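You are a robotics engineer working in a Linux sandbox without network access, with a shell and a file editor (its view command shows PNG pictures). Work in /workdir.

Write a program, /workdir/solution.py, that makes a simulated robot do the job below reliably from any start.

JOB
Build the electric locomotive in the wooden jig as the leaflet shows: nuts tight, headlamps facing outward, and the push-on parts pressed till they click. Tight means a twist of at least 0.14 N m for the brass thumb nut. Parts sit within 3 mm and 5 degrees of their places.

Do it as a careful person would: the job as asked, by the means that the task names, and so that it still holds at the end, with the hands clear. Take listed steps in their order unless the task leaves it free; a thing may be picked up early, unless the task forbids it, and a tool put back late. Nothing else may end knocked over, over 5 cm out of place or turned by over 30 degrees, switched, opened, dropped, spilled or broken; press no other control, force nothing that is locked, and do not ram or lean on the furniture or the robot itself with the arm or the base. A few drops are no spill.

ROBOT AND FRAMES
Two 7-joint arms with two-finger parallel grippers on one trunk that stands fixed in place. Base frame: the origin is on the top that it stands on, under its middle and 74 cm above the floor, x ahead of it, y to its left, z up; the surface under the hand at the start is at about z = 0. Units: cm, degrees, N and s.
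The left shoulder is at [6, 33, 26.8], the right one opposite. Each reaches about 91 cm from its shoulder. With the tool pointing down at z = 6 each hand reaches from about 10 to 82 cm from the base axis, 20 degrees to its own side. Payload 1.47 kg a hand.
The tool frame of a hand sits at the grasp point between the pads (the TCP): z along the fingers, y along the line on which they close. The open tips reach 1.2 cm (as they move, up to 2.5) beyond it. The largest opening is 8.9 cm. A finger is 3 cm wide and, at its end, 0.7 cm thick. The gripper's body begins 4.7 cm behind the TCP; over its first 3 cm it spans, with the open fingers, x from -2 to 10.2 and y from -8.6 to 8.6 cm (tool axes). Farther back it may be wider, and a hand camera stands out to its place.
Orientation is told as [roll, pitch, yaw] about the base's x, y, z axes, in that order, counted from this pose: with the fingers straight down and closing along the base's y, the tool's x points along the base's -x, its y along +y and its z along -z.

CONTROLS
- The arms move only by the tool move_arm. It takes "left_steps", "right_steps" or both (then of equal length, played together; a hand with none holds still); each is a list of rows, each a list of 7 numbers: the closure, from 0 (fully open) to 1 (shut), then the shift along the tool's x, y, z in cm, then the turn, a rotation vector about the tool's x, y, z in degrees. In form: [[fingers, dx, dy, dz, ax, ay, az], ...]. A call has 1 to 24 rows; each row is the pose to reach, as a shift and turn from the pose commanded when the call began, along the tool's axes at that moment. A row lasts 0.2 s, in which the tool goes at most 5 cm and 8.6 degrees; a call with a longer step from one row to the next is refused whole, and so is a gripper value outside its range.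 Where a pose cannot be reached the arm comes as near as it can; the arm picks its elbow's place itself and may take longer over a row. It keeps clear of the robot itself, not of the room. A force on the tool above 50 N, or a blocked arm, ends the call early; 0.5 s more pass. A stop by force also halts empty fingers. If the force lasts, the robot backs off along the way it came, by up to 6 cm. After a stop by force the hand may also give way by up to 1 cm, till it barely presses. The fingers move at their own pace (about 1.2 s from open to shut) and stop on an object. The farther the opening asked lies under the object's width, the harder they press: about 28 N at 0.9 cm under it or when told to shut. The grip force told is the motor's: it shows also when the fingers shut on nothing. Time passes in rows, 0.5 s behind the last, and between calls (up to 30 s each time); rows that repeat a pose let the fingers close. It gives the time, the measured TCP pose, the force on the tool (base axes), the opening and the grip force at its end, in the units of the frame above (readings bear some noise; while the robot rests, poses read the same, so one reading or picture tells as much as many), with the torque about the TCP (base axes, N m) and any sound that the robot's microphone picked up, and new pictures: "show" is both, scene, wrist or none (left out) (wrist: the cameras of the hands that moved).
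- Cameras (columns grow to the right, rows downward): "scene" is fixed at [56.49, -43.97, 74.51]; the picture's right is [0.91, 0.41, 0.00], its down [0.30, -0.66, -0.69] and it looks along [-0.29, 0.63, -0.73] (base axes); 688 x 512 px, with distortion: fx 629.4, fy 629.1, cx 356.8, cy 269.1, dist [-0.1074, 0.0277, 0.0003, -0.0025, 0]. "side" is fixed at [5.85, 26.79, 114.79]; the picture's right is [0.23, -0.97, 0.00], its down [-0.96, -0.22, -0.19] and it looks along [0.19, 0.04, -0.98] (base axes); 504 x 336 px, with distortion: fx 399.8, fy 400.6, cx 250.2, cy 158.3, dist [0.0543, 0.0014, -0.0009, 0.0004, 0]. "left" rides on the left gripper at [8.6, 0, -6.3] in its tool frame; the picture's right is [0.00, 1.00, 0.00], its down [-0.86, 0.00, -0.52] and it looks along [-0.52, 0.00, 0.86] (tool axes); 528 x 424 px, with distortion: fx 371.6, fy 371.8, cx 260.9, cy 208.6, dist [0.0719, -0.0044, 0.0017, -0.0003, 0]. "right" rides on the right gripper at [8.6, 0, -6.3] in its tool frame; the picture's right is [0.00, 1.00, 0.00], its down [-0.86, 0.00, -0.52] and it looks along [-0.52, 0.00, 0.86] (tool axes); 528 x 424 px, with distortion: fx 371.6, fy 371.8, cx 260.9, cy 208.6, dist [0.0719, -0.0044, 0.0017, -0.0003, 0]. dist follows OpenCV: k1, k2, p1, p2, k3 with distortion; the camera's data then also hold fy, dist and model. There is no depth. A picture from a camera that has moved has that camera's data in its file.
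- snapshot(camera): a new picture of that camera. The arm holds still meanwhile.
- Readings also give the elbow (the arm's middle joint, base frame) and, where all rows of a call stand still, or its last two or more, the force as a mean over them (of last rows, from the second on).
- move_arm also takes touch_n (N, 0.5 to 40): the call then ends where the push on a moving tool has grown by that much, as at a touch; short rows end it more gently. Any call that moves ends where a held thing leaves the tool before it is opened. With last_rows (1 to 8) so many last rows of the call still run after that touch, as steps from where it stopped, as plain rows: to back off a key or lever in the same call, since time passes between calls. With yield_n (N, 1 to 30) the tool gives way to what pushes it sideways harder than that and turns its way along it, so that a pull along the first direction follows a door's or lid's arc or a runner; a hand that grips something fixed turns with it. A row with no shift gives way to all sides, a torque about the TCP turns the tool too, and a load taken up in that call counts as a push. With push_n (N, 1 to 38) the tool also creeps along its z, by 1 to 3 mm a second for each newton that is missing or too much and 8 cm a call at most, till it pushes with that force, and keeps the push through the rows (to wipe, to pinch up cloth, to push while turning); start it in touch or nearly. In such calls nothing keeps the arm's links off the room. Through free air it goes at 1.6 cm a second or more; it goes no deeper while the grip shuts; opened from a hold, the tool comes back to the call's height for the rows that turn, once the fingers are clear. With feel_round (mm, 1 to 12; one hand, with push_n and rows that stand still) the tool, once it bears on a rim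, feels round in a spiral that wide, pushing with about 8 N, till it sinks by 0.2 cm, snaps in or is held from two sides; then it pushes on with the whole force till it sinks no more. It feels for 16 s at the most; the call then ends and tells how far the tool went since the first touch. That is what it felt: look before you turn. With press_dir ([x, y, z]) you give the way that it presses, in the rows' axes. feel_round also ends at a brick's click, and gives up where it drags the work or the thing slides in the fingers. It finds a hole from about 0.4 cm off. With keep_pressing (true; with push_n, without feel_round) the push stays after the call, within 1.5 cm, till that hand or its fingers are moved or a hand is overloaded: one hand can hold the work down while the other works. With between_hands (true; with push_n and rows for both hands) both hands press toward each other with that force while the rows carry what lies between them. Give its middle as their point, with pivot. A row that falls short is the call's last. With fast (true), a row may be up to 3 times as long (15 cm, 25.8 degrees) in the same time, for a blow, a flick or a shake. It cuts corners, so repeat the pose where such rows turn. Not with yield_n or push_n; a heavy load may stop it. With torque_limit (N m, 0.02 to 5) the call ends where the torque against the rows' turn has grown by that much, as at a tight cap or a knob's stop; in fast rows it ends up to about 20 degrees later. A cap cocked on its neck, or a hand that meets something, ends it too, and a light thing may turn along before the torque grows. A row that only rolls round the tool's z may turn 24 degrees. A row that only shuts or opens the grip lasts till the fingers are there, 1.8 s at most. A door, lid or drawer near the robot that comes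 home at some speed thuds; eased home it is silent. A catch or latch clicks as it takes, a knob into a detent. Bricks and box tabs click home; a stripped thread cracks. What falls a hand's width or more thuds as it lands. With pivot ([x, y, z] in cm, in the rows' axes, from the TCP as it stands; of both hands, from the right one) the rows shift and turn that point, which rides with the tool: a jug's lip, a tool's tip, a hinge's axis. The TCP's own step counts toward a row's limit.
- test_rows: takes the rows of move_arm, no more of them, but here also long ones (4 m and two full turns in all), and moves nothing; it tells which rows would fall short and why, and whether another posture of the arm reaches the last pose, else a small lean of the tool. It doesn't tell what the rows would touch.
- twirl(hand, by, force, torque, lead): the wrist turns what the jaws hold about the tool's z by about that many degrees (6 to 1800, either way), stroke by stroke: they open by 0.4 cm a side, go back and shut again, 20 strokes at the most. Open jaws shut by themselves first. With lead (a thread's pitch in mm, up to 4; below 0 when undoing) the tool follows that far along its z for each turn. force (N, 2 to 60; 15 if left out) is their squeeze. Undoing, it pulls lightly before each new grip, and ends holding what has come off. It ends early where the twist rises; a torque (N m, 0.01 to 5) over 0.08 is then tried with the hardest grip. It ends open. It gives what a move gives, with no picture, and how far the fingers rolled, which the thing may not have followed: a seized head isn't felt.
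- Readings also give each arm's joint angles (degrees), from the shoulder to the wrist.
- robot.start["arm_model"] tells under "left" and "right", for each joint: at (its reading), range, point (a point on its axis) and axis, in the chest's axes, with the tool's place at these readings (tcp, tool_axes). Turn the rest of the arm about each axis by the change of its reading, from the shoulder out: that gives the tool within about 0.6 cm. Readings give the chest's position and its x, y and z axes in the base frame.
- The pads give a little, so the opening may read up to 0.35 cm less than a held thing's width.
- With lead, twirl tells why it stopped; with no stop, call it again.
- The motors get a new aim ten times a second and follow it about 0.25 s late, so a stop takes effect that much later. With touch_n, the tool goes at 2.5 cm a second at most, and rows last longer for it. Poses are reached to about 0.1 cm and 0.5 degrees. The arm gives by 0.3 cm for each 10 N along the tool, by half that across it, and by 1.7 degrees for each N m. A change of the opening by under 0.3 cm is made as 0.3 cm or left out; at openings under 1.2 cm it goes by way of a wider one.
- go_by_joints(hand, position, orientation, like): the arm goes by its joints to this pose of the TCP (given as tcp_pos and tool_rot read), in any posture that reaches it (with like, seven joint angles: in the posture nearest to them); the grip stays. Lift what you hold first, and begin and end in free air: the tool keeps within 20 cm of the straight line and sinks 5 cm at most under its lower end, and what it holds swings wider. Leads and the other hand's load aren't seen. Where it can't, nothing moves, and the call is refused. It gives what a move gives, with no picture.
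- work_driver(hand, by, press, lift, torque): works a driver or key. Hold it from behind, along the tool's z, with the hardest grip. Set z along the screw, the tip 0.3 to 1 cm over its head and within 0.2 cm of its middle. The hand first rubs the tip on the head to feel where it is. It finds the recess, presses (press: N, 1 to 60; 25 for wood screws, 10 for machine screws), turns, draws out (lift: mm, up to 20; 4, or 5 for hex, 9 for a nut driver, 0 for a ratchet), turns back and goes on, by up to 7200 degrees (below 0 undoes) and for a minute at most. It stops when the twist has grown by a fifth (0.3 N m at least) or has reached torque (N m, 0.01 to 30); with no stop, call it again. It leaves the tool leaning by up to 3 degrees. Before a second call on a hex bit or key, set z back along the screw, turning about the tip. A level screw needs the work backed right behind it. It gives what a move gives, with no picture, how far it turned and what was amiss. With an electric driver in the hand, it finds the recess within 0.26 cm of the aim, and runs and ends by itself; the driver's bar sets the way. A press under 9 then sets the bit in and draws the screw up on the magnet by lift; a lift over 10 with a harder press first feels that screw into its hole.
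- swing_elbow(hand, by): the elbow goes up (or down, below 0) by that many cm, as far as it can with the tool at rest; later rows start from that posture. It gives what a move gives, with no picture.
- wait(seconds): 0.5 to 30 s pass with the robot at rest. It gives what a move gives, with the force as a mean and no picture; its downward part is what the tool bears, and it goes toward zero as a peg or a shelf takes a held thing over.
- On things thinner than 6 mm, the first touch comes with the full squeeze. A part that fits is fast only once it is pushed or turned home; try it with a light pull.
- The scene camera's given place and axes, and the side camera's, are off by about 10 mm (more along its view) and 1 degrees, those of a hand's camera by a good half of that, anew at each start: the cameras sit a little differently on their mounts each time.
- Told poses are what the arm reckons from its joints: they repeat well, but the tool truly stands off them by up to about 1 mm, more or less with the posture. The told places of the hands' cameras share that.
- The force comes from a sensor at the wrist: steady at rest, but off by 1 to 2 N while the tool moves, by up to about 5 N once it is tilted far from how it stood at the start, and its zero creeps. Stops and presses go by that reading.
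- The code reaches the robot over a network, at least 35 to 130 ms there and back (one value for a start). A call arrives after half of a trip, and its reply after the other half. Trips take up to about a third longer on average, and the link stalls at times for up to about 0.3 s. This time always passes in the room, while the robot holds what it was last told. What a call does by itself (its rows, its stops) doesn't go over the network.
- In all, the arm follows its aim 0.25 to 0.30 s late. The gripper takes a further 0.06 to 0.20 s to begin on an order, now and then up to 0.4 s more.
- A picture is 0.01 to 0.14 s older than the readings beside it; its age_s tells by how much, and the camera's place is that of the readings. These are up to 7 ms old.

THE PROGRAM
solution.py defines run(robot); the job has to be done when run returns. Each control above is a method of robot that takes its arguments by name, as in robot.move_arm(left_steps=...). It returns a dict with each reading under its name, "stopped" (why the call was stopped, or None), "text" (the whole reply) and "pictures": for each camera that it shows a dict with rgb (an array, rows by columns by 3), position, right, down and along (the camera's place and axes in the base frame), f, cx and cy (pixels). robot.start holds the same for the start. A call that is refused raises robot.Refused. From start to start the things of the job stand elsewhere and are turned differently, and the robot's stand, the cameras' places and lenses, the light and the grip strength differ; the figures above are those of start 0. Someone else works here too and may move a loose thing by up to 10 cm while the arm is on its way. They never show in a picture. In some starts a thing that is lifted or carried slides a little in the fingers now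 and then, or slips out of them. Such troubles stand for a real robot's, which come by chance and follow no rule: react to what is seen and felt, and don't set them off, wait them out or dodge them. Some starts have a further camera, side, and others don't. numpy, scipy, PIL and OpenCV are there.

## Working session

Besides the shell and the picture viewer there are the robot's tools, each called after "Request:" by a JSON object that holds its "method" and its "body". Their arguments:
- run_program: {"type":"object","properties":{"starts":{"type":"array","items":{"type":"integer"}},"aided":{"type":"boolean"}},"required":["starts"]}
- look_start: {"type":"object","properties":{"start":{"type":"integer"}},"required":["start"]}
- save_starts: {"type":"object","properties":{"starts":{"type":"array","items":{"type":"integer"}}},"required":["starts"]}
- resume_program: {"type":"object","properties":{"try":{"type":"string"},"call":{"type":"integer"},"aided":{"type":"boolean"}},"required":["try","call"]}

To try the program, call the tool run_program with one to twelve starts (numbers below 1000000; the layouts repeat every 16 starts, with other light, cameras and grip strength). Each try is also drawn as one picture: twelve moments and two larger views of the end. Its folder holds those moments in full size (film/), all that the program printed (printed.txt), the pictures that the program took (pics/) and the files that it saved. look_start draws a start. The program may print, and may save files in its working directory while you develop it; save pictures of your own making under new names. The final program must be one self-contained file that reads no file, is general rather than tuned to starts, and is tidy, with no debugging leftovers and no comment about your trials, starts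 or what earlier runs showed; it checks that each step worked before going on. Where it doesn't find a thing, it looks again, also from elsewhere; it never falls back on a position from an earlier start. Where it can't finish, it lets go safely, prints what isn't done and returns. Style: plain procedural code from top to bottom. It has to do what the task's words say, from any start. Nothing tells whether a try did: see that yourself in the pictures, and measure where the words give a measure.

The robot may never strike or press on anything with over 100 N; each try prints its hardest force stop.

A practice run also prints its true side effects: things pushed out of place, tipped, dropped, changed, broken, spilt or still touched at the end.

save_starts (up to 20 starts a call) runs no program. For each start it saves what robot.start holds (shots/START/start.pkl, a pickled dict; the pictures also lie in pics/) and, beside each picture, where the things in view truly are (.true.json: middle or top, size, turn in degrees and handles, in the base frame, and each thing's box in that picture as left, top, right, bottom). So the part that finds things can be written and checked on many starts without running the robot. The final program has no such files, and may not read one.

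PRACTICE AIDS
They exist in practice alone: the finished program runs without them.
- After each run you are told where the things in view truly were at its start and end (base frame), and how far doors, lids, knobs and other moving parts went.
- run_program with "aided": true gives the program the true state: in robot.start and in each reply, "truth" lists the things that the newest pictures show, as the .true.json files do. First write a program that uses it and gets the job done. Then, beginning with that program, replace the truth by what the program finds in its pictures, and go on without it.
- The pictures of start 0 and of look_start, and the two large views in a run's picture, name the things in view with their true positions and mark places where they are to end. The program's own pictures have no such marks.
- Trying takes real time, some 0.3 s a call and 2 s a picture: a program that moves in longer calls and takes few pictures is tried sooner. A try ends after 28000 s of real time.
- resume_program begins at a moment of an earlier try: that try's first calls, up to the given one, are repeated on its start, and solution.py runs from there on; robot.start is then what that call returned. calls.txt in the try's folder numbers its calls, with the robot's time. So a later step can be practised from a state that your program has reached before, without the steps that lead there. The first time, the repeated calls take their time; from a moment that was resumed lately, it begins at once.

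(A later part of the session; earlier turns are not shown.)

```bash
cd /workdir && cat lg.sh show.py dev.py | head -90; for s in 16 17 18 19 20 21 22 23; do echo "== $s"; grep -E "TROUBLE|EXTRA|END" runs/019_start$s/log.txt | cut -c1-110 | head -30; done
```

```text
#!/bin/bash
# lg.sh run from to : compact log of calls
awk -v a=$2 -v b=$3 '{n=substr($1,2)+0; if (n>=a && n<=b) print}' runs/$1/log.txt | sed "s/move_arm //; s/go_by_joints/joints/; s/; the commanded pose[^'\"]*\('s line[^\"]*\)\?//; s/ cpu=[0-9]*//; s/the force on the tool changed by as much as was asked/TOUCH/; s/ (right hand)//; s/ (left hand)//; s/\.0\b//g; s/, /,/g; s/   */ /g" | ( [ -z "$Q" ] && sed "s/q \[[^]]*\]//" || cat ) | ( [ -z "$M" ] && sed "s/M \[[^]]*\]//" || cat ) | cut -c1-${W:-260}
exec(open('dev.py').read())
def use(v):
    state.update(mount=v['mount'],zoom=v['zoom'],wood=v['wood']); state['told mount']=v['told mount']
def items_of(v):
    it=list(v['things'])
    if v['held']: it.append((v['held'][0],v['tool']@v['held'][1]))
    return it
if __name__=='__main__':
    V=load_views(sys.argv[1]); V={v['number']:v for v in V}; ims=[]; half=int(os.environ.get('HALF',212)); N=int(os.environ.get('N',480))
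    for a in sys.argv[2:]:
        raw=a.endswith('r'); v=V[int(a.rstrip('r'))]; use(v)
        c=(264,212) if half>=212 else project(v,apply(v['tool'],[(0,0,float(os.environ.get('Z',2.5)))]))[0]
        it=[(k,T) for k,T in items_of(v) if inside(v,project(v,apply(T,MODELS[k]['edge']))).any()]
        im=overlay(v,it,N=N,centre=c,half=half,raw=raw); cv2.putText(im,a,(5,20),0,.6,(255,255,0),2); ims.append(im)
    sheet(ims,min(len(ims),int(os.environ.get('COLS',3))))
import pickle, ast, re, time, sys, glob, json, os
os.system("rm -f /workdir/v/a.png")
for f in sorted(glob.glob('/workdir/src/[a-y]_*.py')): exec(compile(open(f).read(),f,'exec'))
np.set_printoptions(suppress=True,linewidth=200,precision=2)
def read_pose(r,h):
    state['reading']=r; return hand_pose(h)
def setup(s):
    r=pickle.load(open(f'/workdir/shots/{s}/start.pkl','rb'))
    state['told mount']={h:inv(read_pose(r,h))@told_pose(r['pictures'][h]) for h in HANDS}
    state.update(mount=dict(state['told mount']),zoom={h:1. for h in HANDS},arms=r['arm_model'],chest=np.array(r['chest position']),things=[],held=None); return r
def load_log(p):
    return [dict(make_view(h,r['pictures'][h],r[h+'_opening']),name=n) for h,n,r in pickle.load(open(p,'rb'))]
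def overlay(view,items,N=480,pad=1.15,blockers=(),centre=None,half=None,gamma=.7,raw=False):
    pts=np.vstack([project(view,apply(T,np.vstack(MODELS[k]['corners']))) for k,T in items]) if centre is None else None
    c=(pts.min(0)+pts.max(0))/2 if centre is None else np.array(centre); w=(pts.max(0)-pts.min(0)).max()/2*pad+3 if half is None else half
    k=N/2/w; M=np.array([[k,0,N/2-k*c[0]],[0,k,N/2-k*c[1]]])
    im=cv2.warpAffine(view['rgb'][:,:,::-1],M,(N,N),flags=cv2.INTER_CUBIC); im=(255*(im/255.)**gamma).astype(np.uint8)
    if raw: return im
    for kind,T in items:
        m=MODELS[kind]; i=visible_edges(view,m,T,[b for b in list(items)+list(blockers) if b[1] is not T],5000)
        if len(i)==0: continue
        P=apply(T,m['edge'][i]); A=m['along'][i]@T[:3,:3].T
        o,s,_=edge_offsets(view,P,A,1.5); g=trust(s)*np.exp(-(o/.9)**2)
        for p,q in zip(project(view,P)@M[:,:2].T+M[:,2],g):
            cv2.circle(im,(int(p[0]*8),int(p[1]*8)),8,(0,255,0) if q>.4 else (255,0,255),-1,cv2.LINE_AA,3)
    return im
def sheet(ims,cols,path='v/a.png'):
    ims=list(ims)
    while len(ims)%cols: ims.append(ims[0]*0)
    cv2.imwrite(path,np.vstack([np.hstack(ims[i:i+cols]) for i in range(0,len(ims),cols)]))
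def load_views(d):
    out=[]
    with open(f'/workdir/runs/{d}/views.pkl','rb') as f:
        while True:
            try: v=pickle.load(f)
            except EOFError: return out
            v['rgb']=cv2.imdecode(v['rgb'],1); out.append(v)
            if 'told' in v: v['tool']=v['told']@inv(state['told mount'][v['hand']])
NAMES={'chassis':'chassis','wheelset':'wheelset','motor':'motor','footplate':'footplate','disc':'disc','roof':'roof','cab':'cab','bonnet':'bonnet','coupling':'coupling','nut':'nut','board':'board','speaker':'speaker','pantograph':'pantograph','lamp':'lamp','jig':'jig'}
def truth_things(s):
    out={}
    for f in glob.glob(f'/workdir/shots/{s}/pics/*.true.json'):
        for t in json.load(open(f))['things']:
            k=[k for k in NAMES if k in t['name']]
            if not k: continue
            k='pantograph' if 'pantograph' in k else k[0]
            T=flat(*t['centre'][:2],0,t['yaw'])
            if k=='coupling': T=T@flat(-.6,0)
            out[k,round(t['centre'][0]),round(t['centre'][1])]=dict(kind=k,pose=T)
    return list(out.values())
def survey(s):
    setup(s); V=load_views(f'010_start{s}') if s<8 else load_views(f'011_start{s}')[:-5]
    state['wood']={h:learn_wood([v for v in V if v['hand']==h]) for h in HANDS}
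    return V
def calibrated(s):
    V=survey(s); D=pickle.load(open('/workdir/db.pkl','rb'))[s]; state.update(mount=D['mount'],zoom=D['zoom'])
    for v,T in zip(V,D['tools']): v['tool']=T
    return V,D['things']
== 16
[50 t=96 cpu=46] TROUBLE go_by_joints was refused: it found no way there; nothing moved
[91 t=162 cpu=56] TROUBLE go_by_joints was refused: it found no way there; nothing moved
[97 t=167 cpu=56] TROUBLE the right arm stopped on its way: None
[120 t=203 cpu=58] TROUBLE go_by_joints was refused: it found no way there; nothing moved
[125 t=208 cpu=58] TROUBLE the right arm stopped on its way: None
[410 t=660 cpu=95] TROUBLE the nut has slid in the fingers
[436 t=703 cpu=97] TROUBLE the nut has slid in the fingers
[464 t=742 cpu=100] TROUBLE the nut has slid in the fingers
[490 t=786 cpu=102] TROUBLE the nut has slid in the fingers
[518 t=834 cpu=105] TROUBLE the nut has slid in the fingers
[544 t=876 cpu=106] TROUBLE the nut has slid in the fingers
[572 t=915 cpu=109] TROUBLE the nut has slid in the fingers
[598 t=959 cpu=111] TROUBLE the nut has slid in the fingers
[626 t=1009 cpu=117] TROUBLE the nut has slid in the fingers
[652 t=1054 cpu=120] TROUBLE the nut has slid in the fingers
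[735 t=1337 cpu=143] TROUBLE the nut is not where it was
[738 t=1342 cpu=143] END [] MB 356
== 17
[134 t=234 cpu=60] TROUBLE the wheelset slipped out of the fingers
[245 t=417 cpu=73] TROUBLE the motor slipped out of the fingers
[510 t=1206 cpu=141] TROUBLE go_by_joints was refused: it found no way there; nothing moved
[515 t=1214 cpu=141] TROUBLE the speaker slipped out of the fingers
[574 t=1317 cpu=165] TROUBLE the speaker is not where it was
[589 t=1342 cpu=170] TROUBLE the speaker cannot be reached
[599 t=1360 cpu=175] TROUBLE the speaker cannot be reached
[609 t=1378 cpu=179] TROUBLE the speaker cannot be reached
[619 t=1397 cpu=183] TROUBLE the speaker cannot be reached
[629 t=1414 cpu=188] TROUBLE the speaker cannot be reached
[639 t=1433 cpu=192] TROUBLE the speaker cannot be reached
[649 t=1452 cpu=195] TROUBLE the speaker cannot be reached
[659 t=1467 cpu=198] TROUBLE the speaker cannot be reached
[669 t=1485 cpu=202] TROUBLE the speaker cannot be reached
[671 t=1492 cpu=202] END [] MB 309
== 18
[80 t=142 cpu=63] TROUBLE the fingers did not get the coupling as they should
[99 t=172 cpu=67] TROUBLE the fingers met something on their way to the coupling
[121 t=206 cpu=73] TROUBLE the fingers did not get the coupling as they should
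[410 t=631 cpu=108] TROUBLE the nut has slid in the fingers
[472 t=870 cpu=114] TROUBLE the nut has slid in the fingers
[496 t=904 cpu=115] TROUBLE the nut has slid in the fingers
[936 t=1742 cpu=180] TROUBLE go_by_joints was refused: it found no way there; nothing moved
[984 t=1816 cpu=184] END [] MB 379
== 19
[251 t=407 cpu=68] TROUBLE go_by_joints was refused: it found no way there; nothing moved
[257 t=414 cpu=68] TROUBLE the right arm stopped on its way: None
[259 t=415 cpu=68] TROUBLE the right arm stopped on its way: None
[261 t=417 cpu=68] TROUBLE the right arm stopped on its way: None
[263 t=419 cpu=68] TROUBLE the right arm stopped on its way: None
[265 t=421 cpu=68] TROUBLE the right arm stopped on its way: None
[267 t=423 cpu=68] TROUBLE the right arm stopped on its way: None
[269 t=425 cpu=68] TROUBLE the right arm stopped on its way: None
[271 t=427 cpu=68] TROUBLE the right arm stopped on its way: None
[273 t=428 cpu=68] TROUBLE the right arm stopped on its way: None
[275 t=430 cpu=68] TROUBLE the right arm stopped on its way: None
[277 t=432 cpu=68] TROUBLE the right arm stopped on its way: None
[279 t=434 cpu=68] TROUBLE the right arm stopped on its way: None
[281 t=438 cpu=68] END [] MB 305
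== 20
[85 t=147 cpu=56] TROUBLE the wheelset has slid in the fingers
[576 t=1199 cpu=121] TROUBLE go_by_joints was refused: it found no way there; nothing moved
[777 t=1517 cpu=155] TROUBLE go_by_joints was refused: it found no way there; nothing moved
[784 t=1523 cpu=155] TROUBLE the right arm stopped on its way: None
[805 t=1553 cpu=159] TROUBLE go_by_joints was refused: it found no way there; nothing moved
[816 t=1562 cpu=160] TROUBLE the fingers did not get the lamp as they should
[834 t=1588 cpu=163] TROUBLE go_by_joints was refused: it found no way there; nothing moved
[841 t=1594 cpu=163] TROUBLE the right arm stopped on its way: None
[861 t=1621 cpu=167] TROUBLE go_by_joints was refused: it found no way there; nothing moved
[872 t=1630 cpu=167] TROUBLE the fingers did not get the lamp as they should
[893 t=1661 cpu=172] TROUBLE go_by_joints was refused: it found no way there; nothing moved
[900 t=1666 cpu=172] TROUBLE the right arm stopped on its way: None
[920 t=1695 cpu=177] TROUBLE go_by_joints was refused: it found no way there; nothing moved
[931 t=1705 cpu=177] TROUBLE the fingers did not get the lamp as they should
[951 t=1734 cpu=183] TROUBLE go_by_joints was refused: it found no way there; nothing moved
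[958 t=1740 cpu=183] TROUBLE the right arm stopped on its way: None
[979 t=1770 cpu=189] TROUBLE go_by_joints was refused: it found no way there; nothing moved
[990 t=1780 cpu=189] TROUBLE the fingers did not get the lamp as they should
[1008 t=1808 cpu=195] TROUBLE go_by_joints was refused: it found no way there; nothing moved
[1015 t=1814 cpu=195] TROUBLE the right arm stopped on its way: None
[1035 t=1844 cpu=201] TROUBLE go_by_joints was refused: it found no way there; nothing moved
[1046 t=1853 cpu=201] TROUBLE the fingers did not get the lamp as they should
[1067 t=1884 cpu=207] TROUBLE go_by_joints was refused: it found no way there; nothing moved
[1074 t=1890 cpu=207] TROUBLE the right arm stopped on its way: None
[1077 t=1894 cpu=207] END [] MB 324
== 21
[91 t=161 cpu=51] TROUBLE the wheelset slipped out of the fingers
[234 t=398 cpu=76] TROUBLE the motor has slid in the fingers
[319 t=538 cpu=88] TROUBLE the disc has slid in the fingers
[324 t=546 cpu=89] TROUBLE the disc slipped out of the fingers
[382 t=637 cpu=100] TROUBLE the disc slipped out of the fingers
[387 t=643 cpu=100] TROUBLE go_by_joints was refused: it found no way there; nothing moved
[402 t=657 cpu=101] TROUBLE go_by_joints was refused: it found no way there; nothing moved
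[479 t=778 cpu=114] TROUBLE the nut slipped out of the fingers
[507 t=821 cpu=117] TROUBLE the nut has slid in the fingers
[531 t=856 cpu=120] TROUBLE the nut has slid in the fingers
[565 t=907 cpu=123] TROUBLE the nut has slid in the fingers
[567 t=910 cpu=125] TROUBLE the right arm has no clear way
[569 t=914 cpu=126] TROUBLE the right arm has no clear way
[571 t=918 cpu=129] TROUBLE the right arm has no clear way
[573 t=923 cpu=130] TROUBLE the right arm has no clear way
[575 t=927 cpu=133] TROUBLE the right arm has no clear way
[577 t=932 cpu=134] TROUBLE the right arm has no clear way
[579 t=935 cpu=135] TROUBLE the right arm has no clear way
[581 t=939 cpu=137] TROUBLE the right arm has no clear way
[588 t=958 cpu=137] END [] MB 326
== 22
[53 t=100 cpu=48] TROUBLE the coupling slipped out of the fingers
[175 t=277 cpu=64] TROUBLE go_by_joints was refused: it found no way there; nothing moved
[239 t=369 cpu=75] TROUBLE the footplate cannot be reached
[567 t=1183 cpu=122] TROUBLE the bonnet slipped out of the fingers
[657 t=1317 cpu=134] TROUBLE the coupling is not where it was
[708 t=1396 cpu=147] TROUBLE the coupling cannot be reached
[724 t=1424 cpu=151] TROUBLE the coupling cannot be reached
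[734 t=1439 cpu=154] TROUBLE the coupling cannot be reached
[744 t=1455 cpu=157] TROUBLE the coupling cannot be reached
[754 t=1471 cpu=159] TROUBLE the coupling cannot be reached
[764 t=1485 cpu=162] TROUBLE the coupling cannot be reached
[774 t=1500 cpu=164] TROUBLE the coupling cannot be reached
[784 t=1515 cpu=166] TROUBLE the coupling cannot be reached
[794 t=1529 cpu=168] TROUBLE the coupling cannot be reached
[804 t=1545 cpu=171] TROUBLE the coupling cannot be reached
[807 t=1551 cpu=171] END [] MB 311
== 23
[316 t=521 cpu=93] TROUBLE the nut has slid in the fingers
[342 t=560 cpu=96] TROUBLE the nut has slid in the fingers
[370 t=604 cpu=99] TROUBLE the nut has slid in the fingers
[396 t=641 cpu=101] TROUBLE the nut has slid in the fingers
[424 t=685 cpu=105] TROUBLE the nut has slid in the fingers
[448 t=724 cpu=108] TROUBLE the nut has slid in the fingers
[478 t=766 cpu=111] TROUBLE the nut has slid in the fingers
[502 t=801 cpu=115] TROUBLE the nut has slid in the fingers
[566 t=1047 cpu=122] TROUBLE the nut has slid in the fingers
[590 t=1089 cpu=125] TROUBLE the nut has slid in the fingers
[622 t=1140 cpu=129] TROUBLE the nut has slid in the fingers
[634 t=1160 cpu=130] END [] MB 301
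```

```bash
cd /workdir && for s in 16 17 18 20 21 22 23; do echo "== $s"; grep -E "\] (took|grip) " runs/019_start$s/log.txt | sed 's/ cpu=[0-9]*//; s/ t=[0-9]*//; s/  */ /g' | awk '{ if ($2=="took") printf "\n%s %s %s |", $1,$3,$4; else { $1="";$2="";$3=""; printf "%s |", $0 } }' | sed 's/ w [0-9.]*//g; s/  */ /g; s/-\?0\.\([ ]]\|\]\| \)/0\1/g' | cut -c1-150 | head -24; done
```

```text
== 16

[65] chassis 0.78 | 0.77 [-0.01 -0.01 0 ] [ 0.18 -0.06 0.04] |
[86] chassis 0.71 | 0.76 [0 0 0] [ 0.12 -0.22 0.02] |
[117] chassis 0.65 | 0.72 [-0.03 0 0 ] [ 0.11 -0.2 0.08] |
[150] chassis 0.67 | 0.66 [ 0.01 0 0 ] [ 0.09 -0.24 -0.04] | 0.7 [ 0.01 0 0 ] [ 0.11 -0.22 0.01] |
[183] wheelset 0.77 | 0.8 [0 0 0] [ 0.01 -0.08 0.16] | 0.79 [0 0 0] [ 0.01 -0.15 0.12] |
[214] wheelset 0.74 | 0.75 [0 0 0] [ 0.1 -0.09 -0.12] |
[231] wheelset 0.76 | 0.8 [0.01 0 0 ] [0.11 0.03 0.07] | 0.79 [-0.02 0 0 ] [ 0.16 -0.18 0.13] |
[260] motor 0.65 | 0.73 [0.01 0 0 ] [ 0.01 -0.3 -0.08] |
[277] motor 0.66 | 0.69 [0.01 0 0 ] [ 0.01 0.06 -0.04] | 0.73 [0.01 0 0 ] [ 0.02 0.1 0 ] |
[311] footplate 0.69 | 0.7 [ 0 0 0] [ 0.01 0.02 -0.03] | 0.68 [-0.01 0 0 ] [ 0.05 0 -0.04] |
[346] disc 0.63 | 0.77 [0.02 0 0 ] [-0.02 -1.36 0 ] | 0.78 [0.01 0.01 0 ] [-0.02 -1.13 0 ] |
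[376] disc 0.65 | 0.76 [-0.07 0 0.1 ] [ 0.03 -1.33 0 ] | 0.84 [-0.07 0 0.1 ] [ 0.04 -1.24 0 ] |
[404] nut 0.65 | 0.62 [-0.37 0.01 0.34] [ 0 1.53 0 ] | 0.6 [-0.38 0.01 0.34] [0 2.12 0 ] |
[430] nut 0.53 | 0.59 [-0.41 0.01 0.37] [ 0 1.3 0 ] | 0.67 [-0.42 0.01 0.37] [0 1.71 0 ] |
[458] nut 0.57 | 0.58 [-0.37 0.01 0.34] [ 0 1.35 0 ] | 0.7 [-0.38 0.01 0.34] [ 0.01 2.16 0 ] |
[484] nut 0.57 | 0.59 [-0.38 -0.01 0.34] [-0.01 1.98 0 ] | 0.7 [-0.39 0 0.34] [-0.02 2.67 0 ] |
[512] nut 0.65 | 0.61 [-0.36 0.01 0.34] [ 0 1.24 0 ] | 0.59 [-0.37 0.01 0.34] [0 1.76 0 ] |
[538] nut 0.53 | 0.58 [-0.38 0.01 0.34] [0 1.17 0 ] | 0.66 [-0.38 0 0.34] [-0.01 1.68 0 ] |
[566] nut 0.58 | 0.6 [-0.36 0.01 0.34] [0 1.33 0 ] | 0.71 [-0.36 0.01 0.34] [0 2.36 0 ] |
[592] nut 0.53 | 0.57 [-0.37 0 0.34] [-0.01 1.57 0 ] | 0.67 [-0.38 0 0.34] [0 2.56 0 ] |
[620] nut 0.64 | 0.6 [-0.38 0.01 0.34] [ 0.01 1.48 0 ] | 0.59 [-0.38 0.01 0.34] [ 0.01 2.12 0 ] |
[646] nut 0.54 | 0.58 [-0.37 0.01 0.34] [-0.01 1.22 0 ] | 0.67 [-0.39 0 0.34] [-0.01 1.9 0 ] |
[674] nut 0.59 | 0.59 [0 0 0] [ 0 -0.17 0 ] | 0.57 [-0.01 0 0 ] [0.01 0.17 0 ] |
== 17

[51] chassis 0.73 | 0.74 [0 0 0] [ 0.06 -0.15 0.02] | 0.75 [0 0 0] [ 0.07 -0.11 0.03] |
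[83] wheelset 0.74 | 0.78 [0.01 0 0 ] [ 0.09 0 0.08] | 0.76 [ 0 0 0] [ 0.06 -0.15 -0.12] |
[112] wheelset 0.7 | 0.73 [ 0.01 0 0 ] [ 0.01 -0.05 0.01] |
[131] wheelset 0.78 |
[165] wheelset 0.7 | 0.78 [0 0 0] [0.11 0.18 0.07] |
[188] wheelset 0.78 | 0.82 [ 0 0 0] [ 0.11 -0.17 0.2 ] | 0.8 [0 0 0] [ 0.13 -0.21 0.15] |
[221] motor 0.67 | 0.67 [ 0 0 0] [0.01 0.03 0.08] |
[244] motor 0.72 |
[274] motor 0.73 | 0.73 [ 0 0 0] [0.01 0.04 0.05] | 0.77 [ 0 0 0] [0.02 0.1 0.02] |
[304] footplate 0.64 | 0.63 [0.01 0 0 ] [ 0 -0.02 0.06] | 0.61 [0.04 0 0 ] [-0.01 0.46 -0.12] |
[337] disc 0.78 | 0.82 [0 0 0] [ 0.02 -0.52 0 ] | 0.79 [ 0.01 0 0 ] [ 0.01 -1.04 0 ] |
[367] disc 0.73 | 0.84 [-0.02 0 0 ] [-0.02 -1.36 0 ] | 0.84 [-0.02 0 0 ] [-0.03 -1.42 0 ] |
[400] nut 0.64 | 0.65 [ 0 0 0] [-0.01 -0.04 0 ] | 0.6 [ 0.01 0 0 ] [-0.01 -0.13 0 ] |
[432] nut 0.65 | 0.59 [0 0 0] [0 -0.24 0 ] | 0.56 [0 0 0] [0 -0.43 0 ] |
[467] board 0.65 | 0.76 [-0.03 0 0 ] [-0.01 -0.43 -0.09] | 0.75 [-0.03 0 0 ] [-0.01 -0.48 -0.14] |
[506] speaker 0.79 |
== 18

[59] cab 0.84 | 0.87 [ 0.02 0 0 ] [ 0.02 0.1 -0.02] |
[80] coupling 0.0 |
[121] coupling 0.0 |
[143] coupling 0.78 | 0.86 [-0.01 -0.01 0 ] [-0.02 -0.44 0.63] |
[162] chassis 0.78 | 0.79 [-0.02 0 0 ] [-0.06 -0.1 -0.05] | 0.78 [-0.02 0 0 ] [-0.07 -0.12 -0.06] |
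[192] wheelset 0.76 | 0.85 [0 0 0] [0.01 0.07 0.01] | 0.83 [ 0 0 0] [ 0.01 0.08 -0.01] |
[223] wheelset 0.82 | 0.84 [ 0 0 0] [ 0.07 -0.06 0.04] | 0.84 [0 0 0] [ 0.13 -0.17 0.12] |
[257] motor 0.73 | 0.77 [-0.01 0 0 ] [-0.01 0.05 -0.04] |
[276] motor 0.68 | 0.68 [-0.01 0 0 ] [0.02 0.06 0.05] | 0.75 [-0.01 0 0 ] [0.02 0.16 0.14] |
[309] footplate 0.69 | 0.73 [-0.02 0 0 ] [ 0.04 -0.08 0 ] | 0.74 [-0.02 0 0 ] [ 0.07 -0.08 -0.02] |
[340] disc 0.8 | 0.82 [-0.01 -0.02 0 ] [ 0 -0.45 0 ] | 0.86 [-0.01 -0.01 0 ] [ 0.01 -0.81 0 ] |
[371] disc 0.77 | 0.88 [-0.01 0.01 0 ] [-0.01 -1.17 0 ] | 0.88 [0 0 0] [-0.02 -1.24 0 ] |
[401] nut 0.67 | 0.65 [-0.01 0 0 ] [0 -0.24 0 ] | 0.65 [-0.4 -0.01 0.37] [-0.01 1.51 0 ] | 0.76 [-0.4 -0.01 0.37] [0 2.4 0 ] |
[431] nut 0.65 | 0.66 [-0.01 0 0 ] [ 0.01 0.07 0 ] | 0.66 [-0.01 0 0 ] [ 0.01 0.04 0 ] |
[467] nut 0.69 | 0.62 [-0.38 0 0.36] [0 1.74 0 ] | 0.77 [-0.4 -0.01 0.36] [-0.01 2.3 0 ] |
[491] nut 0.67 | 0.63 [-0.4 -0.01 0.37] [ 0 1.35 0 ] | 0.75 [-0.41 -0.01 0.37] [ 0.01 2.38 0 ] |
[515] nut 0.67 | 0.61 [-0.01 -0.01 0 ] [ 0 0.31 0 ] | 0.69 [-0.02 0 0 ] [0 0.26 0 ] |
[548] board 0.73 | 0.77 [ 0.01 0 0 ] [0 -0.08 -0.06] | 0.76 [ 0.01 0 0 ] [ 0 0 -0.08] |
[583] speaker 0.79 | 0.84 [-0.03 0 0 ] [0 1.38 0 ] | 0.88 [-0.03 0 0 ] [-0.02 1.66 0 ] |
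[617] cab 0.8 | 0.88 [ 0 0 0] [-0.01 0.15 -0.01] | 0.88 [0 0 0] [-0.04 0.1 0 ] |
[649] bonnet 0.86 | 0.89 [0 0 0] [ 0.08 -0.09 0.08] | 0.9 [ 0 0 0] [ 0.15 -0.07 0.1 ] |
[683] bonnet 0.91 | 0.91 [0 0 0] [-0.02 -0.05 0.03] | 0.91 [ 0.01 0 0 ] [-0.04 0.32 0.06] |
[715] coupling 0.8 | 0.85 [ 0.01 -0.02 0 ] [-0.01 0.8 0.61] | 0.82 [ 0.01 -0.03 0 ] [-0.02 1.71 1.21] |
== 20

[48] chassis 0.66 | 0.7 [0 0 0] [-0.12 -0.09 0.05] | 0.72 [0 0 0] [-0.19 -0.31 0.05] |
[80] wheelset 0.69 | 0.75 [0 0 0.1] [0.06 8. 0.02] | 0.8 [0 0 0.1] [ 0.12 8.07 -0.04] |
[104] wheelset 0.72 | 0.78 [ 0.02 -0.01 0 ] [ 0.03 -0.28 0.08] | 0.76 [ 0.03 -0.01 0 ] [ 0.06 -0.44 0.03] |
[135] wheelset 0.8 | 0.81 [0.01 0 0 ] [ 0 -0.14 -0.11] | 0.79 [0.01 0 0 ] [-0.03 -0.14 -0.08] |
[164] motor 0.68 | 0.68 [ 0.02 -0.01 0 ] [-0.01 -0.32 -0.03] | 0.69 [ 0.02 -0.01 0 ] [-0.02 -0.33 -0.04] |
[197] footplate 0.59 | 0.6 [0 0 0] [-0.02 0 0.01] | 0.6 [0 0.01 0 ] [-0.02 -0.04 -0.37] |
[229] disc 0.58 | 0.75 [-0.13 0.03 0.1 ] [ 0.01 -0.49 0 ] | 0.81 [-0.12 0.04 0.1 ] [ 0.02 -0.88 0 ] |
[259] disc 0.75 | 0.81 [ 0.01 -0.02 0 ] [0 -1.38 0 ] | 0.82 [ 0.01 -0.02 0 ] [ 0 -1.39 0 ] |
[287] nut 0.59 | 0.66 [0 0.01 0 ] [0.01 0.23 0 ] | 0.62 [0 0.01 0 ] [0.01 0.31 0 ] |
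[319] nut 0.69 | 0.58 [-0.37 -0.02 0.34] [ 0.01 0.74 0 ] |
[341] nut 0.59 | 0.58 [0 -0.01 0 ] [0 0.34 0 ] | 0.61 [-0.01 0 0 ] [-0.01 -0.15 0 ] |
[374] board 0.7 | 0.71 [0.01 0 0 ] [ 0.01 -0.34 0.13] | 0.72 [0 0.01 0 ] [ 0.02 -0.06 0.12] |
[410] speaker 0.74 | 0.83 [-0.01 0 0 ] [-0.02 0.92 0 ] | 0.87 [-0.01 0 0 ] [-0.05 1.18 0 ] |
[442] cab 0.78 | 0.77 [0 0 0] [0.01 0.01 0.02] | 0.8 [0 0 0] [0.03 0.02 0.04] |
[474] bonnet 0.81 | 0.85 [-0.01 -0.01 0 ] [ 0.03 0.08 -0.13] | 0.86 [-0.01 -0.01 0 ] [ 0.06 0.1 -0.14] |
[507] bonnet 0.92 | 0.94 [ 0 0 0] [-0.05 -0.02 -0.01] | 0.92 [0 0 0] [-0.07 0.16 -0.04] |
[541] coupling 0.79 | 0.88 [0.01 0.02 0 ] [ 0 -0.49 0.67] |
[573] coupling 0.68 | 0.81 [-0.02 0.01 0 ] [-0.01 -0.29 0.13] |
[604] coupling 0.85 | 0.84 [ 0.01 0.01 0 ] [ 0.01 -0.36 0.03] | 0.71 [0.01 0.03 0 ] [ 0.01 -0.29 -0.41] |
[636] roof 0.68 | 0.67 [-0.05 -0.02 0.09] [ 0.02 0.24 -0.1 ] | 0.74 [-0.06 -0.02 0.09] [-0.01 0.4 -0.08] |
[674] pantograph 0.6 | 0.61 [ 0.07 0.03 0 ] [-0.01 -0.79 -0.66] |
[691] pantograph 0.53 | 0.54 [ 0.01 0 0 ] [-0.01 0.65 -0.09] | 0.55 [ 0.01 0 0 ] [ 0 0.52 -0.16] |
[727] lamp 0.68 | 0.62 [-0.02 0 0 ] [ 0 -0.18 0.08] |
== 21

[54] chassis 0.75 | 0.77 [0 0.01 0 ] [ 0.03 -0.15 0.07] | 0.77 [0 0.01 0 ] [ 0.08 -0.1 0 ] |
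[89] wheelset 0.7 |
[120] wheelset 0.68 | 0.71 [-0.02 -0.01 0 ] [0.01 0.28 0.14] |
[139] wheelset 0.73 | 0.78 [-0.01 0.01 0 ] [ 0.09 -0.01 0.1 ] | 0.76 [ 0 0.01 0 ] [0.09 0.01 0.06] |
[169] wheelset 0.83 | 0.83 [0.01 0 0 ] [-0.06 0.14 0.05] |
[194] wheelset 0.76 | 0.77 [-0.02 0 0 ] [-0.06 -0.06 -0.04] | 0.8 [-0.01 0 0 ] [-0.14 -0.07 -0.07] |
[229] motor 0.35 | 0.58 [-0.09 -0.19 0.08] [0.01 0.67 0.73] | 0.72 [-0.09 -0.2 0.08] [0.03 0.72 0.74] |
[253] motor 0.66 | 0.68 [0 0 0] [0.01 0.2 0.17] | 0.71 [0 0 0] [-0.01 0.2 0.1 ] |
[281] footplate 0.63 | 0.64 [-0.01 0.01 0 ] [ 0.02 0.22 -0.08] | 0.64 [-0.01 0.01 0 ] [ 0.03 0.16 -0.04] |
[312] disc 0.73 | 0.69 [-0.03 0.01 0.35] [-0.03 -1.49 0 ] |
[345] disc 0.69 | 0.83 [-0.04 0.01 0 ] [0 -0.88 0 ] | 0.85 [-0.04 0.01 0 ] [ 0.01 -0.97 0 ] |
[379] disc 0.65 |
[419] disc 0.72 | 0.86 [0 0.01 0 ] [-0.05 -0.08 0.04] |
[444] disc 0.67 | 0.73 [ 0.01 0 0 ] [-0.01 -1.34 0 ] | 0.75 [-0.06 -0.01 0.09] [ 0.02 0.13 0 ] |
[476] nut 0.65 |
[502] nut 0.5 | 0.52 [-0.16 0 0.35] [ 0.01 0.56 0 ] | 0.54 [-0.18 -0.01 0.35] [ 0.01 0.91 0 ] |
[526] nut 0.43 | 0.48 [-0.18 0.05 0.35] [ 0 -0.23 0 ] | 0.52 [-0.18 0.04 0.35] [0 -0.32 0 ] |
[556] nut 0.45 | 0.52 [0 -0.04 0 ] [0 -0.59 0 ] | 0.52 [-0.24 -0.05 0.1 ] [-0.01 -8.24 0 ] |
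== 22

[51] coupling 0.71 |
[80] chassis 0.67 | 0.68 [ 0.02 -0.01 0 ] [0 0.02 -0.12] | 0.7 [ 0.02 -0.01 0 ] [0 -0.04 -0.11] |
[109] wheelset 0.74 | 0.74 [ 0 0 0] [-0.03 0.22 0.1 ] | 0.77 [0 0 0] [-0.03 0.33 0.03] |
[141] wheelset 0.76 | 0.79 [0 0 0] [0.02 0.11 0.03] | 0.78 [ 0.01 0 0 ] [0.01 0.13 0.17] |
[172] motor 0.57 | 0.63 [-0.04 0 0 ] [-0.01 2.47 0.31] |
[202] motor 0.71 | 0.71 [0 0 0] [ 0 -0.05 0.19] | 0.76 [0 0 0] [ 0.01 -0.03 0.05] |
[232] coupling 0.44 | 0.41 [ 0.04 0.01 0 ] [-0.01 0.29 -0.11] |
[268] footplate 0.59 | 0.53 [0.02 0.01 0 ] [-0.01 0.45 -0.46] | 0.52 [ 0.02 0.01 0 ] [ 0 -0.61 -0.08] |
[303] disc 0.65 | 0.83 [-0.02 0 0 ] [ 0.05 -0.64 0 ] | 0.87 [-0.01 0 0 ] [ 0.08 -0.65 0 ] |
[338] disc 0.83 | 0.91 [ 0.01 -0.01 0 ] [ 0.03 0.21 -0.03] |
[357] disc 0.81 | 0.85 [-0.01 0 0 ] [ 0.02 -0.54 0 ] | 0.86 [0 -0.01 0 ] [ 0.06 -0.12 0 ] |
[390] nut 0.69 | 0.63 [0 0 0] [0 0.18 0 ] | 0.67 [0 0 0] [-0.01 -0.1 0 ] |
[426] nut 0.64 | 0.68 [0 0.01 0 ] [ 0 0.03 0 ] | 0.63 [0 0.01 0 ] [ 0.01 0.03 0 ] |
[462] board 0.77 | 0.71 [ 0 0 0] [ 0.01 -0.55 -0.05] | 0.72 [ 0 0 0] [ 0.01 -0.58 -0.03] |
[496] speaker 0.8 | 0.85 [-0.02 0 0 ] [0 1.24 0 ] | 0.85 [-0.02 0.01 0 ] [0.01 1.3 0 ] |
[532] cab 0.76 | 0.75 [0 0 0] [-0.02 -0.13 0.11] | 0.78 [0 0 0] [-0.03 -0.16 0.1 ] |
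[564] bonnet 0.62 |
[596] bonnet 0.65 | 0.65 [ 0 -0.02 0 ] [-0.03 0 -0.45] | 0.66 [ 0.01 -0.03 0 ] [-0.04 -0.17 -0.33] |
[627] bonnet 0.7 | 0.69 [0 0.01 0 ] [0.01 0.07 0.03] | 0.67 [-0.03 0.02 0 ] [0.03 0.52 0.1 ] |
[690] coupling 0.78 | 0.8 [0.04 0.01 0 ] [0.02 1.27 0.1 ] | 0.75 [ 0.13 0.05 0 ] [ 0.01 2.16 -0.53] |
== 23

[47] chassis 0.66 | 0.68 [ 0.01 0 0 ] [-0.06 -0.1 0.05] | 0.7 [0.01 0 0 ] [-0.08 0 0.02] |
[79] wheelset 0.68 | 0.73 [ 0.01 0 0 ] [0.05 0.04 0.05] | 0.7 [ 0.01 0 0 ] [0.06 0.02 0.03] |
[112] wheelset 0.63 | 0.6 [ 0.01 0 0 ] [0 0.11 0.21] |
[129] wheelset 0.7 | 0.78 [0 0 0] [ 0.11 -0.01 0.07] | 0.73 [0.01 0 0 ] [ 0.17 -0.15 0.14] |
[162] motor 0.62 | 0.7 [0.01 0.01 0 ] [0.01 0.38 0 ] | 0.71 [0.01 0 0 ] [ 0.02 0.37 -0.14] |
[190] footplate 0.64 | 0.64 [0.01 0 0 ] [-0.01 0.18 0.02] | 0.64 [0 0 0] [-0.01 0.14 0.01] |
[221] disc 0.61 | 0.74 [-0.12 0.02 0.1 ] [-0.04 0.16 0 ] | 0.84 [-0.11 0.01 0.1 ] [-0.04 -0.37 0 ] |
[254] disc 0.67 | 0.76 [0.01 0.01 0 ] [ 0.01 0.29 -0.01] |
[273] disc 0.63 | 0.79 [-0.02 0.02 0 ] [ 0.01 -1.25 0 ] | 0.82 [-0.01 0.02 0 ] [ 0 -1.31 0 ] |
[307] nut 0.58 | 0.55 [ 0.01 -0.01 0 ] [ 0 -0.25 0 ] | 0.55 [-0.36 -0.01 0.34] [0 2.04 0 ] | 0.62 [-0.36 -0.01 0.34] [-0.01 2.22 0 ] |
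[337] nut 0.54 | 0.55 [-0.34 0.01 0.34] [-0.01 2.28 0 ] | 0.68 [-0.36 0.01 0.34] [-0.02 2.48 0 ] |
[361] nut 0.47 | 0.51 [ 0.01 -0.02 0 ] [ 0 0.13 0 ] | 0.58 [-0.36 -0.02 0.36] [-0.01 2.06 0 ] | 0.64 [-0.37 -0.02 0.36] [-0.01 2.28 0 ] |
[391] nut 0.57 | 0.54 [-0.32 0 0.34] [ 0.03 1.69 0 ] | 0.65 [-0.32 0 0.34] [ 0.02 1.92 0 ] |
[419] nut 0.56 | 0.59 [-0.35 0 0.35] [0.01 1.75 0 ] | 0.66 [-0.36 -0.01 0.35] [ 0 2.36 0 ] |
[443] nut 0.65 | 0.6 [-0.35 -0.02 0.35] [0 1.58 0 ] | 0.61 [-0.36 -0.02 0.35] [-0.01 2.26 0 ] |
[469] nut 0.69 | 0.59 [0 0.01 0 ] [0 -0.37 0 ] | 0.57 [-0.4 0 0.39] [-0.01 1.16 0 ] | 0.54 [-0.32 0.01 0.39] [0 1.45 0 ] |
[497] nut 0.6 | 0.59 [-0.37 0 0.36] [0.01 1.76 0 ] | 0.62 [-0.38 0 0.37] [ 0.01 2.42 0 ] |
[524] nut 0.54 | 0.57 [0 0.01 0 ] [ 0.01 -0.25 0 ] | 0.56 [-0.01 0 0 ] [ 0.01 -0.18 0 ] |
[561] nut 0.64 | 0.59 [-0.36 0 0.35] [-0.01 1.7 0 ] | 0.61 [-0.36 -0.01 0.35] [-0.01 2.4 0 ] |
[585] nut 0.69 | 0.57 [-0.37 -0.01 0.36] [0 1.62 0 ] | 0.61 [-0.37 -0.01 0.36] [0 2.78 0 ] |
[613] nut 0.55 | 0.55 [ 0.01 0.01 0 ] [0 -0.32 0 ] | 0.54 [-0.35 0.02 0.35] [-0.01 1.57 0 ] | 0.67 [-0.37 0.02 0.35] [-0.02 2.37 0 ] |
```

```bash
cd /workdir && grep -E "view .*(take|check_grip)" runs/019_start16/log.txt | awk '$1 ~ /\[(404|40[5-9]|41[0-5]|430|43[1-9])/' | cut -c1-70; HALF=62 Z=2.0 COLS=3 python show.py 019_start23 52r 53r 54r 52 53 54
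```

```text
[404 t=649 cpu=95]   view 64 left take F [-0.4, -0.2, 0.1]
[410 t=660 cpu=95]   view 65 left check_grip F [0.0, -0.4, 0.0]
[430 t=695 cpu=97]   view 68 left take F [-0.3, -0.2, 0.0]
[436 t=703 cpu=97]   view 69 left check_grip F [-0.2, -0.3, -0.6]
```

View /workdir/v/a.png

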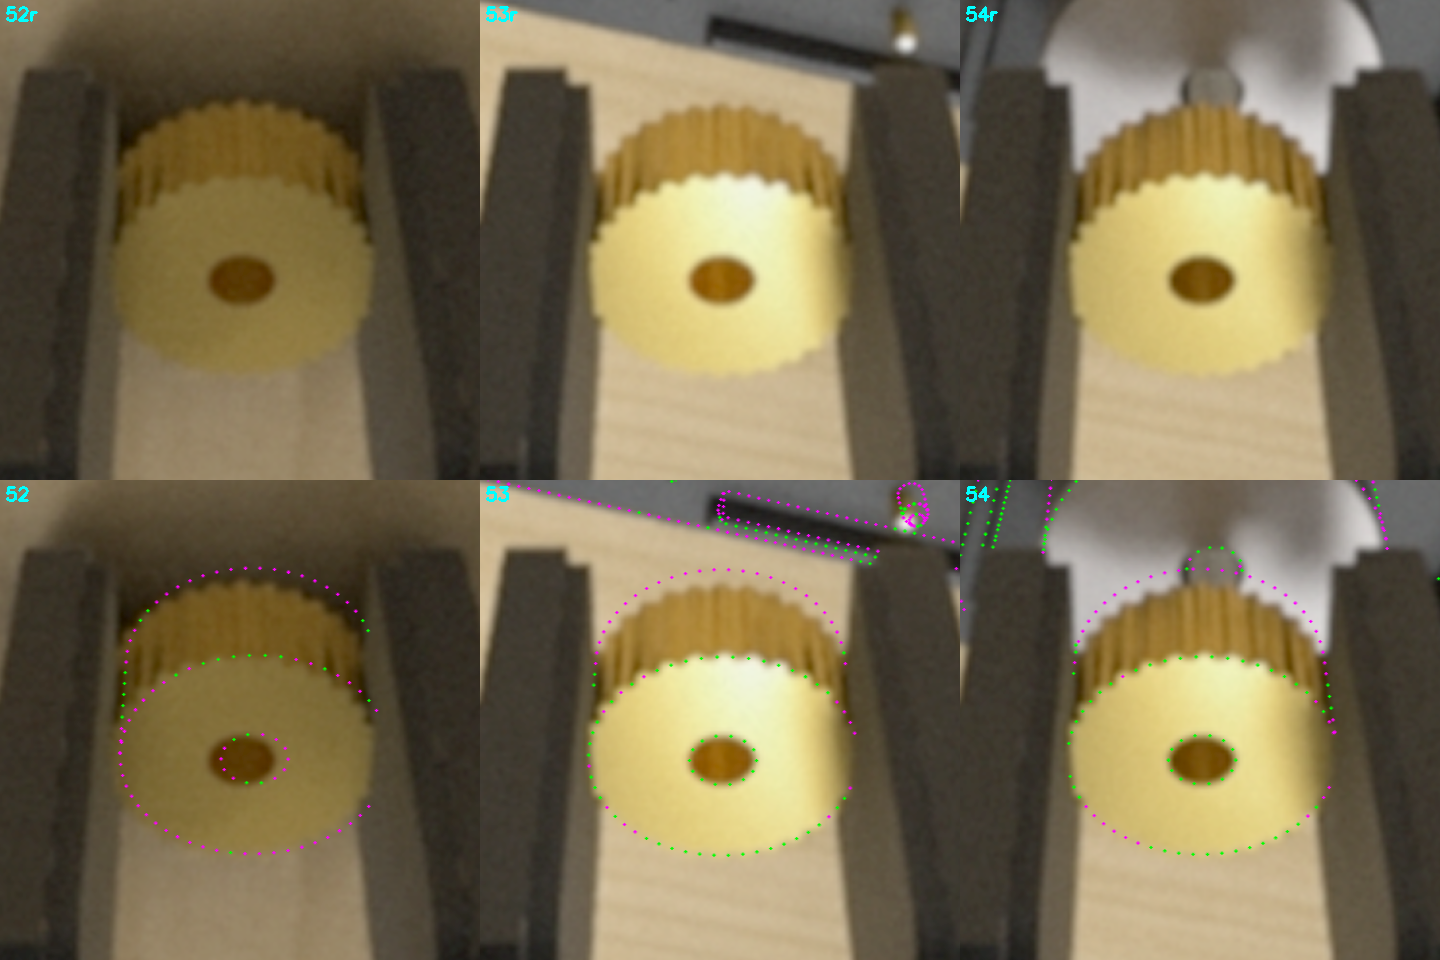

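```bash
cd /workdir && export W=200; ./lg.sh 019_start17 130 137; ./lg.sh 019_start17 243 247; ./lg.sh 019_start17 505 517;  ./lg.sh 019_start21 88 93; ./lg.sh 019_start21 311 326
```

```text
[131 t=229] view 25 right take F [0.1,0.3,0.2]
[131 t=229] took wheelset 0.78 [-0.03 0.1 0. ] [ 0.01 -0. 0.07] w 3.89
[132 t=230] > r (2,[1,0,-0,-2,0,-0,-0]) tcp [36.49,25.64,4.98] [-0.1,0.1,-134.9] F [0.2,0,-0.7]  w 3.89 28  
[133 t=232] > r (2,[1,0.01,-0.01,-5.02,0,-0,-0]) tcp [36.5,25.62,9.96] [-0.1,0,-134.9] F [0.2,0.1,-0.9]  w 3.89 27.8  
[134 t=234] TROUBLE the wheelset slipped out of the fingers
[134 t=234] > joints r tcp [35.29,17.25,14.97] [0.5,1.1,-121.1] F [1.4,0.2,1.5]  w 0 14  ['stopped: the held thing left the tool','the held thing left the tool; the commanded pose is now the measured 
[135 t=235] > r (3,[1,0,0,0,0,0,0]) tcp [35.07,17.32,14.62] [0.4,0.7,-121.1] F [-0.1,0.1,-0.3]  w 0 22.5  
[136 t=236] > r (2,[0.93,0,0,0,0,0,0]) tcp [35.06,17.32,14.62] [0.4,0.7,-121.1] F [0.2,0.3,-0.1]  w 0.59 0.1  
[137 t=238] > r (4,[0.93,0.05,0.03,-4,0,-0,-0]) tcp [35.04,17.24,18.63] [0.4,0.7,-121.1] F [0.2,0,-0.2]  w 0.59 0  
[244 t=416] view 41 left take F [-0.6,0.8,-0.3]
[244 t=416] took motor 0.72 [-0.02 0.04 0. ] [-0. -0.02 0.14] w 1.68
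[245 t=417] TROUBLE the motor slipped out of the fingers
[245 t=417] > l (3,[1,-0.01,0.01,-2,0,-0,0]) tcp [35.82,-0.03,5.62] [0.1,-0.2,0.1] F [-0.4,0.5,-0.5]  w 0 16.4  ['stopped in row 3: the held thing left the tool']
[246 t=419] > l (3,[1,0,0,0,0,0,0]) tcp [35.82,-0.03,5.62] [0.1,-0.2,0.1] F [-0.3,0.6,-0.7]  w 0 22.6  
[247 t=420] > l (2,[0.93,0,0,0,0,0,0]) tcp [35.82,-0.03,5.62] [0.1,-0.2,0.1] F [-0.3,0.6,-0.6]  w 0.59 0  
[506 t=1197] view 81 right take F [-0.2,0.5,0.6]
[506 t=1197] took speaker 0.79 [ 0.04 0. -0. ] [-0.05 -0. -0.06] w 2.16
[507 t=1198] > r (2,[1,1.54,0,-1.28,0,0,-0]) tcp [1.48,15.84,4.8] [0.2,50.1,-0.2] F [0,0.7,-0.2]  w 2.16 6.1  
[508 t=1204] > r (3,[1,7.06,0.02,-5.9,0,0,0]) tcp [1.42,15.86,14.03] [0.1,50.1,-0.2] F [-0.2,0.6,0]  w 2.16 28.1  
[509 t=1206] > joints r tcp [38.39,3.84,14.05] [0.1,50.2,-46.5] F [-0.7,1.1,-0.1]  w 2.16 27.5  
[510 t=1206] TROUBLE joints was refused: it found no way there; nothing moved
[511 t=1207] > r (4,[1,0.55,-1.81,2.26,8.83,-7.28,28.89]) tcp [35.59,4.16,13.02] [-32.6,34.4,-81.2] F [-0.3,1,-0.2]  w 2.16 27.8  
[512 t=1209] > r (4,[1,-0.65,-1.33,1.66,3.07,-11.4,29.35]) tcp [33.59,3.76,12.06] [-42.3,7.1,-98.6] F [-0.3,0.7,-0.2]  w 2.16 28  
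[513 t=1211] > r (5,[1,-1.12,-0.4,1.17,-5.05,-10.56,29.92]) tcp [32.33,2.87,11.33] [-35.1,-19.8,-115.4] F [0.1,0.6,0.1]  w 2.16 28.3  
[514 t=1213] > r (5,[1,-0.8,0.46,0.63,-10.63,-5.72,30.83]) tcp [31.99,1.93,10.84] [-9.4,-37.4,-145.6] F [0.4,0.1,-0.1]  w 2.16 28  
[515 t=1214] TROUBLE the speaker slipped out of the fingers
[515 t=1214] > r (5,[1,-0.2,0.81,0.09,-11.77,2.42,31.42]) tcp [32.11,1.15,10.8] [24,-30.7,177.6] F [0.6,0.1,0.1]  w 0 13.3  ['stopped in row 5: the held thing left the tool']
[516 t=1216] > r (3,[1,0,0,0,0,0,0]) tcp [32.1,1.16,10.81] [23.9,-30.7,177.6] F [0.6,0.1,0]  w 0 22.9  
[517 t=1217] > r (2,[0.93,0,0,0,0,0,0]) tcp [32.1,1.16,10.8] [23.9,-30.7,177.6] F [0.7,0.2,0.1]  w 0.59 0  
[88 t=157] > wait [[13.6,63.1]]
[89 t=157] view 18 right take F [-0.2,0.3,0.3]
[89 t=157] took wheelset 0.7 [ 0.04 -0.12 -0. ] [ 0.01 -0. -0.11] w 3.88
[90 t=159] > r (3,[1,0,-0,-2,0,0,-0]) tcp [37,16.02,5.06] [-0.1,0,114.1] F [0.1,0.5,-0.5]  w 3.88 26.7  [[13.6,63.1]]
[91 t=161] TROUBLE the wheelset slipped out of the fingers
[91 t=161] > joints r tcp [34.24,14.3,8.98] [-0.4,0,177.4] F [0.2,0.7,1.2]  w 0.92 1.8  ['stopped: the held thing left the tool',[13.6,63.1],'the held thing left the tool; the commanded pose is now th
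[92 t=162] > r (3,[1,0,0,0,0,0,0]) tcp [34.24,14.16,8.8] [-0.2,-0.1,177.2] F [0.1,0.5,0]  w 0 22.4  [[13.6,63.1]]
[93 t=164] > r (2,[0.93,0,0,0,0,0,0]) tcp [34.24,14.16,8.8] [-0.2,-0.1,177.2] F [0,0.5,0.1]  w 0.6 0  [[13.6,63.1]]
[311 t=526] > wait [[13.6,63.1]]
[312 t=526] view 53 left take F [0.6,0,0.9]
[312 t=526] took disc 0.73 [ 0. -0.03 0. ] [-0. -0.02 -0. ] w 3.32
[313 t=527] > l (3,[1,0.01,0,-2,-0,-0,0]) tcp [51.31,44.93,5.01] [0.1,0.2,-48.1] F [0.3,-0.3,-0.8]  w 3.32 27.7  [[13.6,63.1]]
[314 t=531] > l (4,[1,0.06,0.03,-16.99,-0,-0,0]) tcp [51.27,45,21.97] [0.1,0.2,-48.1] F [0.3,-0.3,-0.8]  w 3.32 28.2  [[13.6,63.1]]
[315 t=533] > joints l tcp [44.43,16.92,22.52] [0,0.2,-166.3] F [0.5,-0.2,-0.5]  w 3.32 28.6  [[13.6,63.1]]
[316 t=536] > joints l tcp [24.14,1.44,21.99] [0.2,0.2,75.3] F [0.1,0.1,-0.5]  w 3.32 28  [[13.6,63.1]]
[317 t=537] > l (2,[1,-0.02,0.04,5.99,0,-0,0]) tcp [24,1.47,16.01] [0.1,0.2,75.3] F [0,-0.1,-0.8]  w 3.32 28  [[13.6,63.1]]
[318 t=538] > wait [[13.6,63.1]]
[319 t=538] view 54 left check_grip F [0.1,-0.1,-0.7]
[319 t=538] grip disc 0.69 [-0.03 0.01 0.35] [-0.03 -1.49 -0. ] w 3.32
[319 t=538] TROUBLE the disc has slid in the fingers
[320 t=539] > l (3,[1,0,0,0,0,0,0]) tcp [24.02,1.48,16.03] [0.2,0.2,75.3] F [0.1,0,-0.7]  w 3.32 27.6  [[13.6,63.1]]
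[321 t=541] > l (4,[1,0.01,0.01,-3.4,-0,0,0]) tcp [24.05,1.47,19.44] [0.2,0.2,75.3] F [0.1,-0.1,-0.7]  w 3.32 27.5  [[13.6,63.1]]
[322 t=542] > l (1,[1,0.01,0.01,-2.56,-0,0,0]) tcp [24.02,1.48,21.97] [0.2,0.1,75.3] F [0.1,-0.2,-0.7]  w 3.32 27.6  [[13.6,63.1]]
[323 t=544] > joints l tcp [44.45,16.9,22.47] [0.6,0.1,-166.2] F [0.1,-0.1,-0.7]  w 3.32 27.8  [[13.6,63.1]]
[324 t=546] TROUBLE the disc slipped out of the fingers
[324 t=546] > joints l tcp [49.58,27.99,22.49] [0.9,-0.8,-116.5] F [0.4,1.6,0.4]  w 0 23.3  ['stopped: the held thing left the tool',[13.6,63.1],'the held thing left the tool; the commanded pose is no
[325 t=547] > l (3,[1,0,0,0,0,0,0]) tcp [49.48,27.43,22.5] [0.9,-0.8,-117.4] F [0.2,0,0.4]  w 0 22.6  [[13.6,63.1]]
[326 t=550] > l (2,[0,0,0,0,0,0,0]) tcp [49.49,27.43,22.49] [0.9,-0.8,-117.4] F [0.1,-0.1,0.3]  w 8.88 0  [[13.6,63.1]]
```

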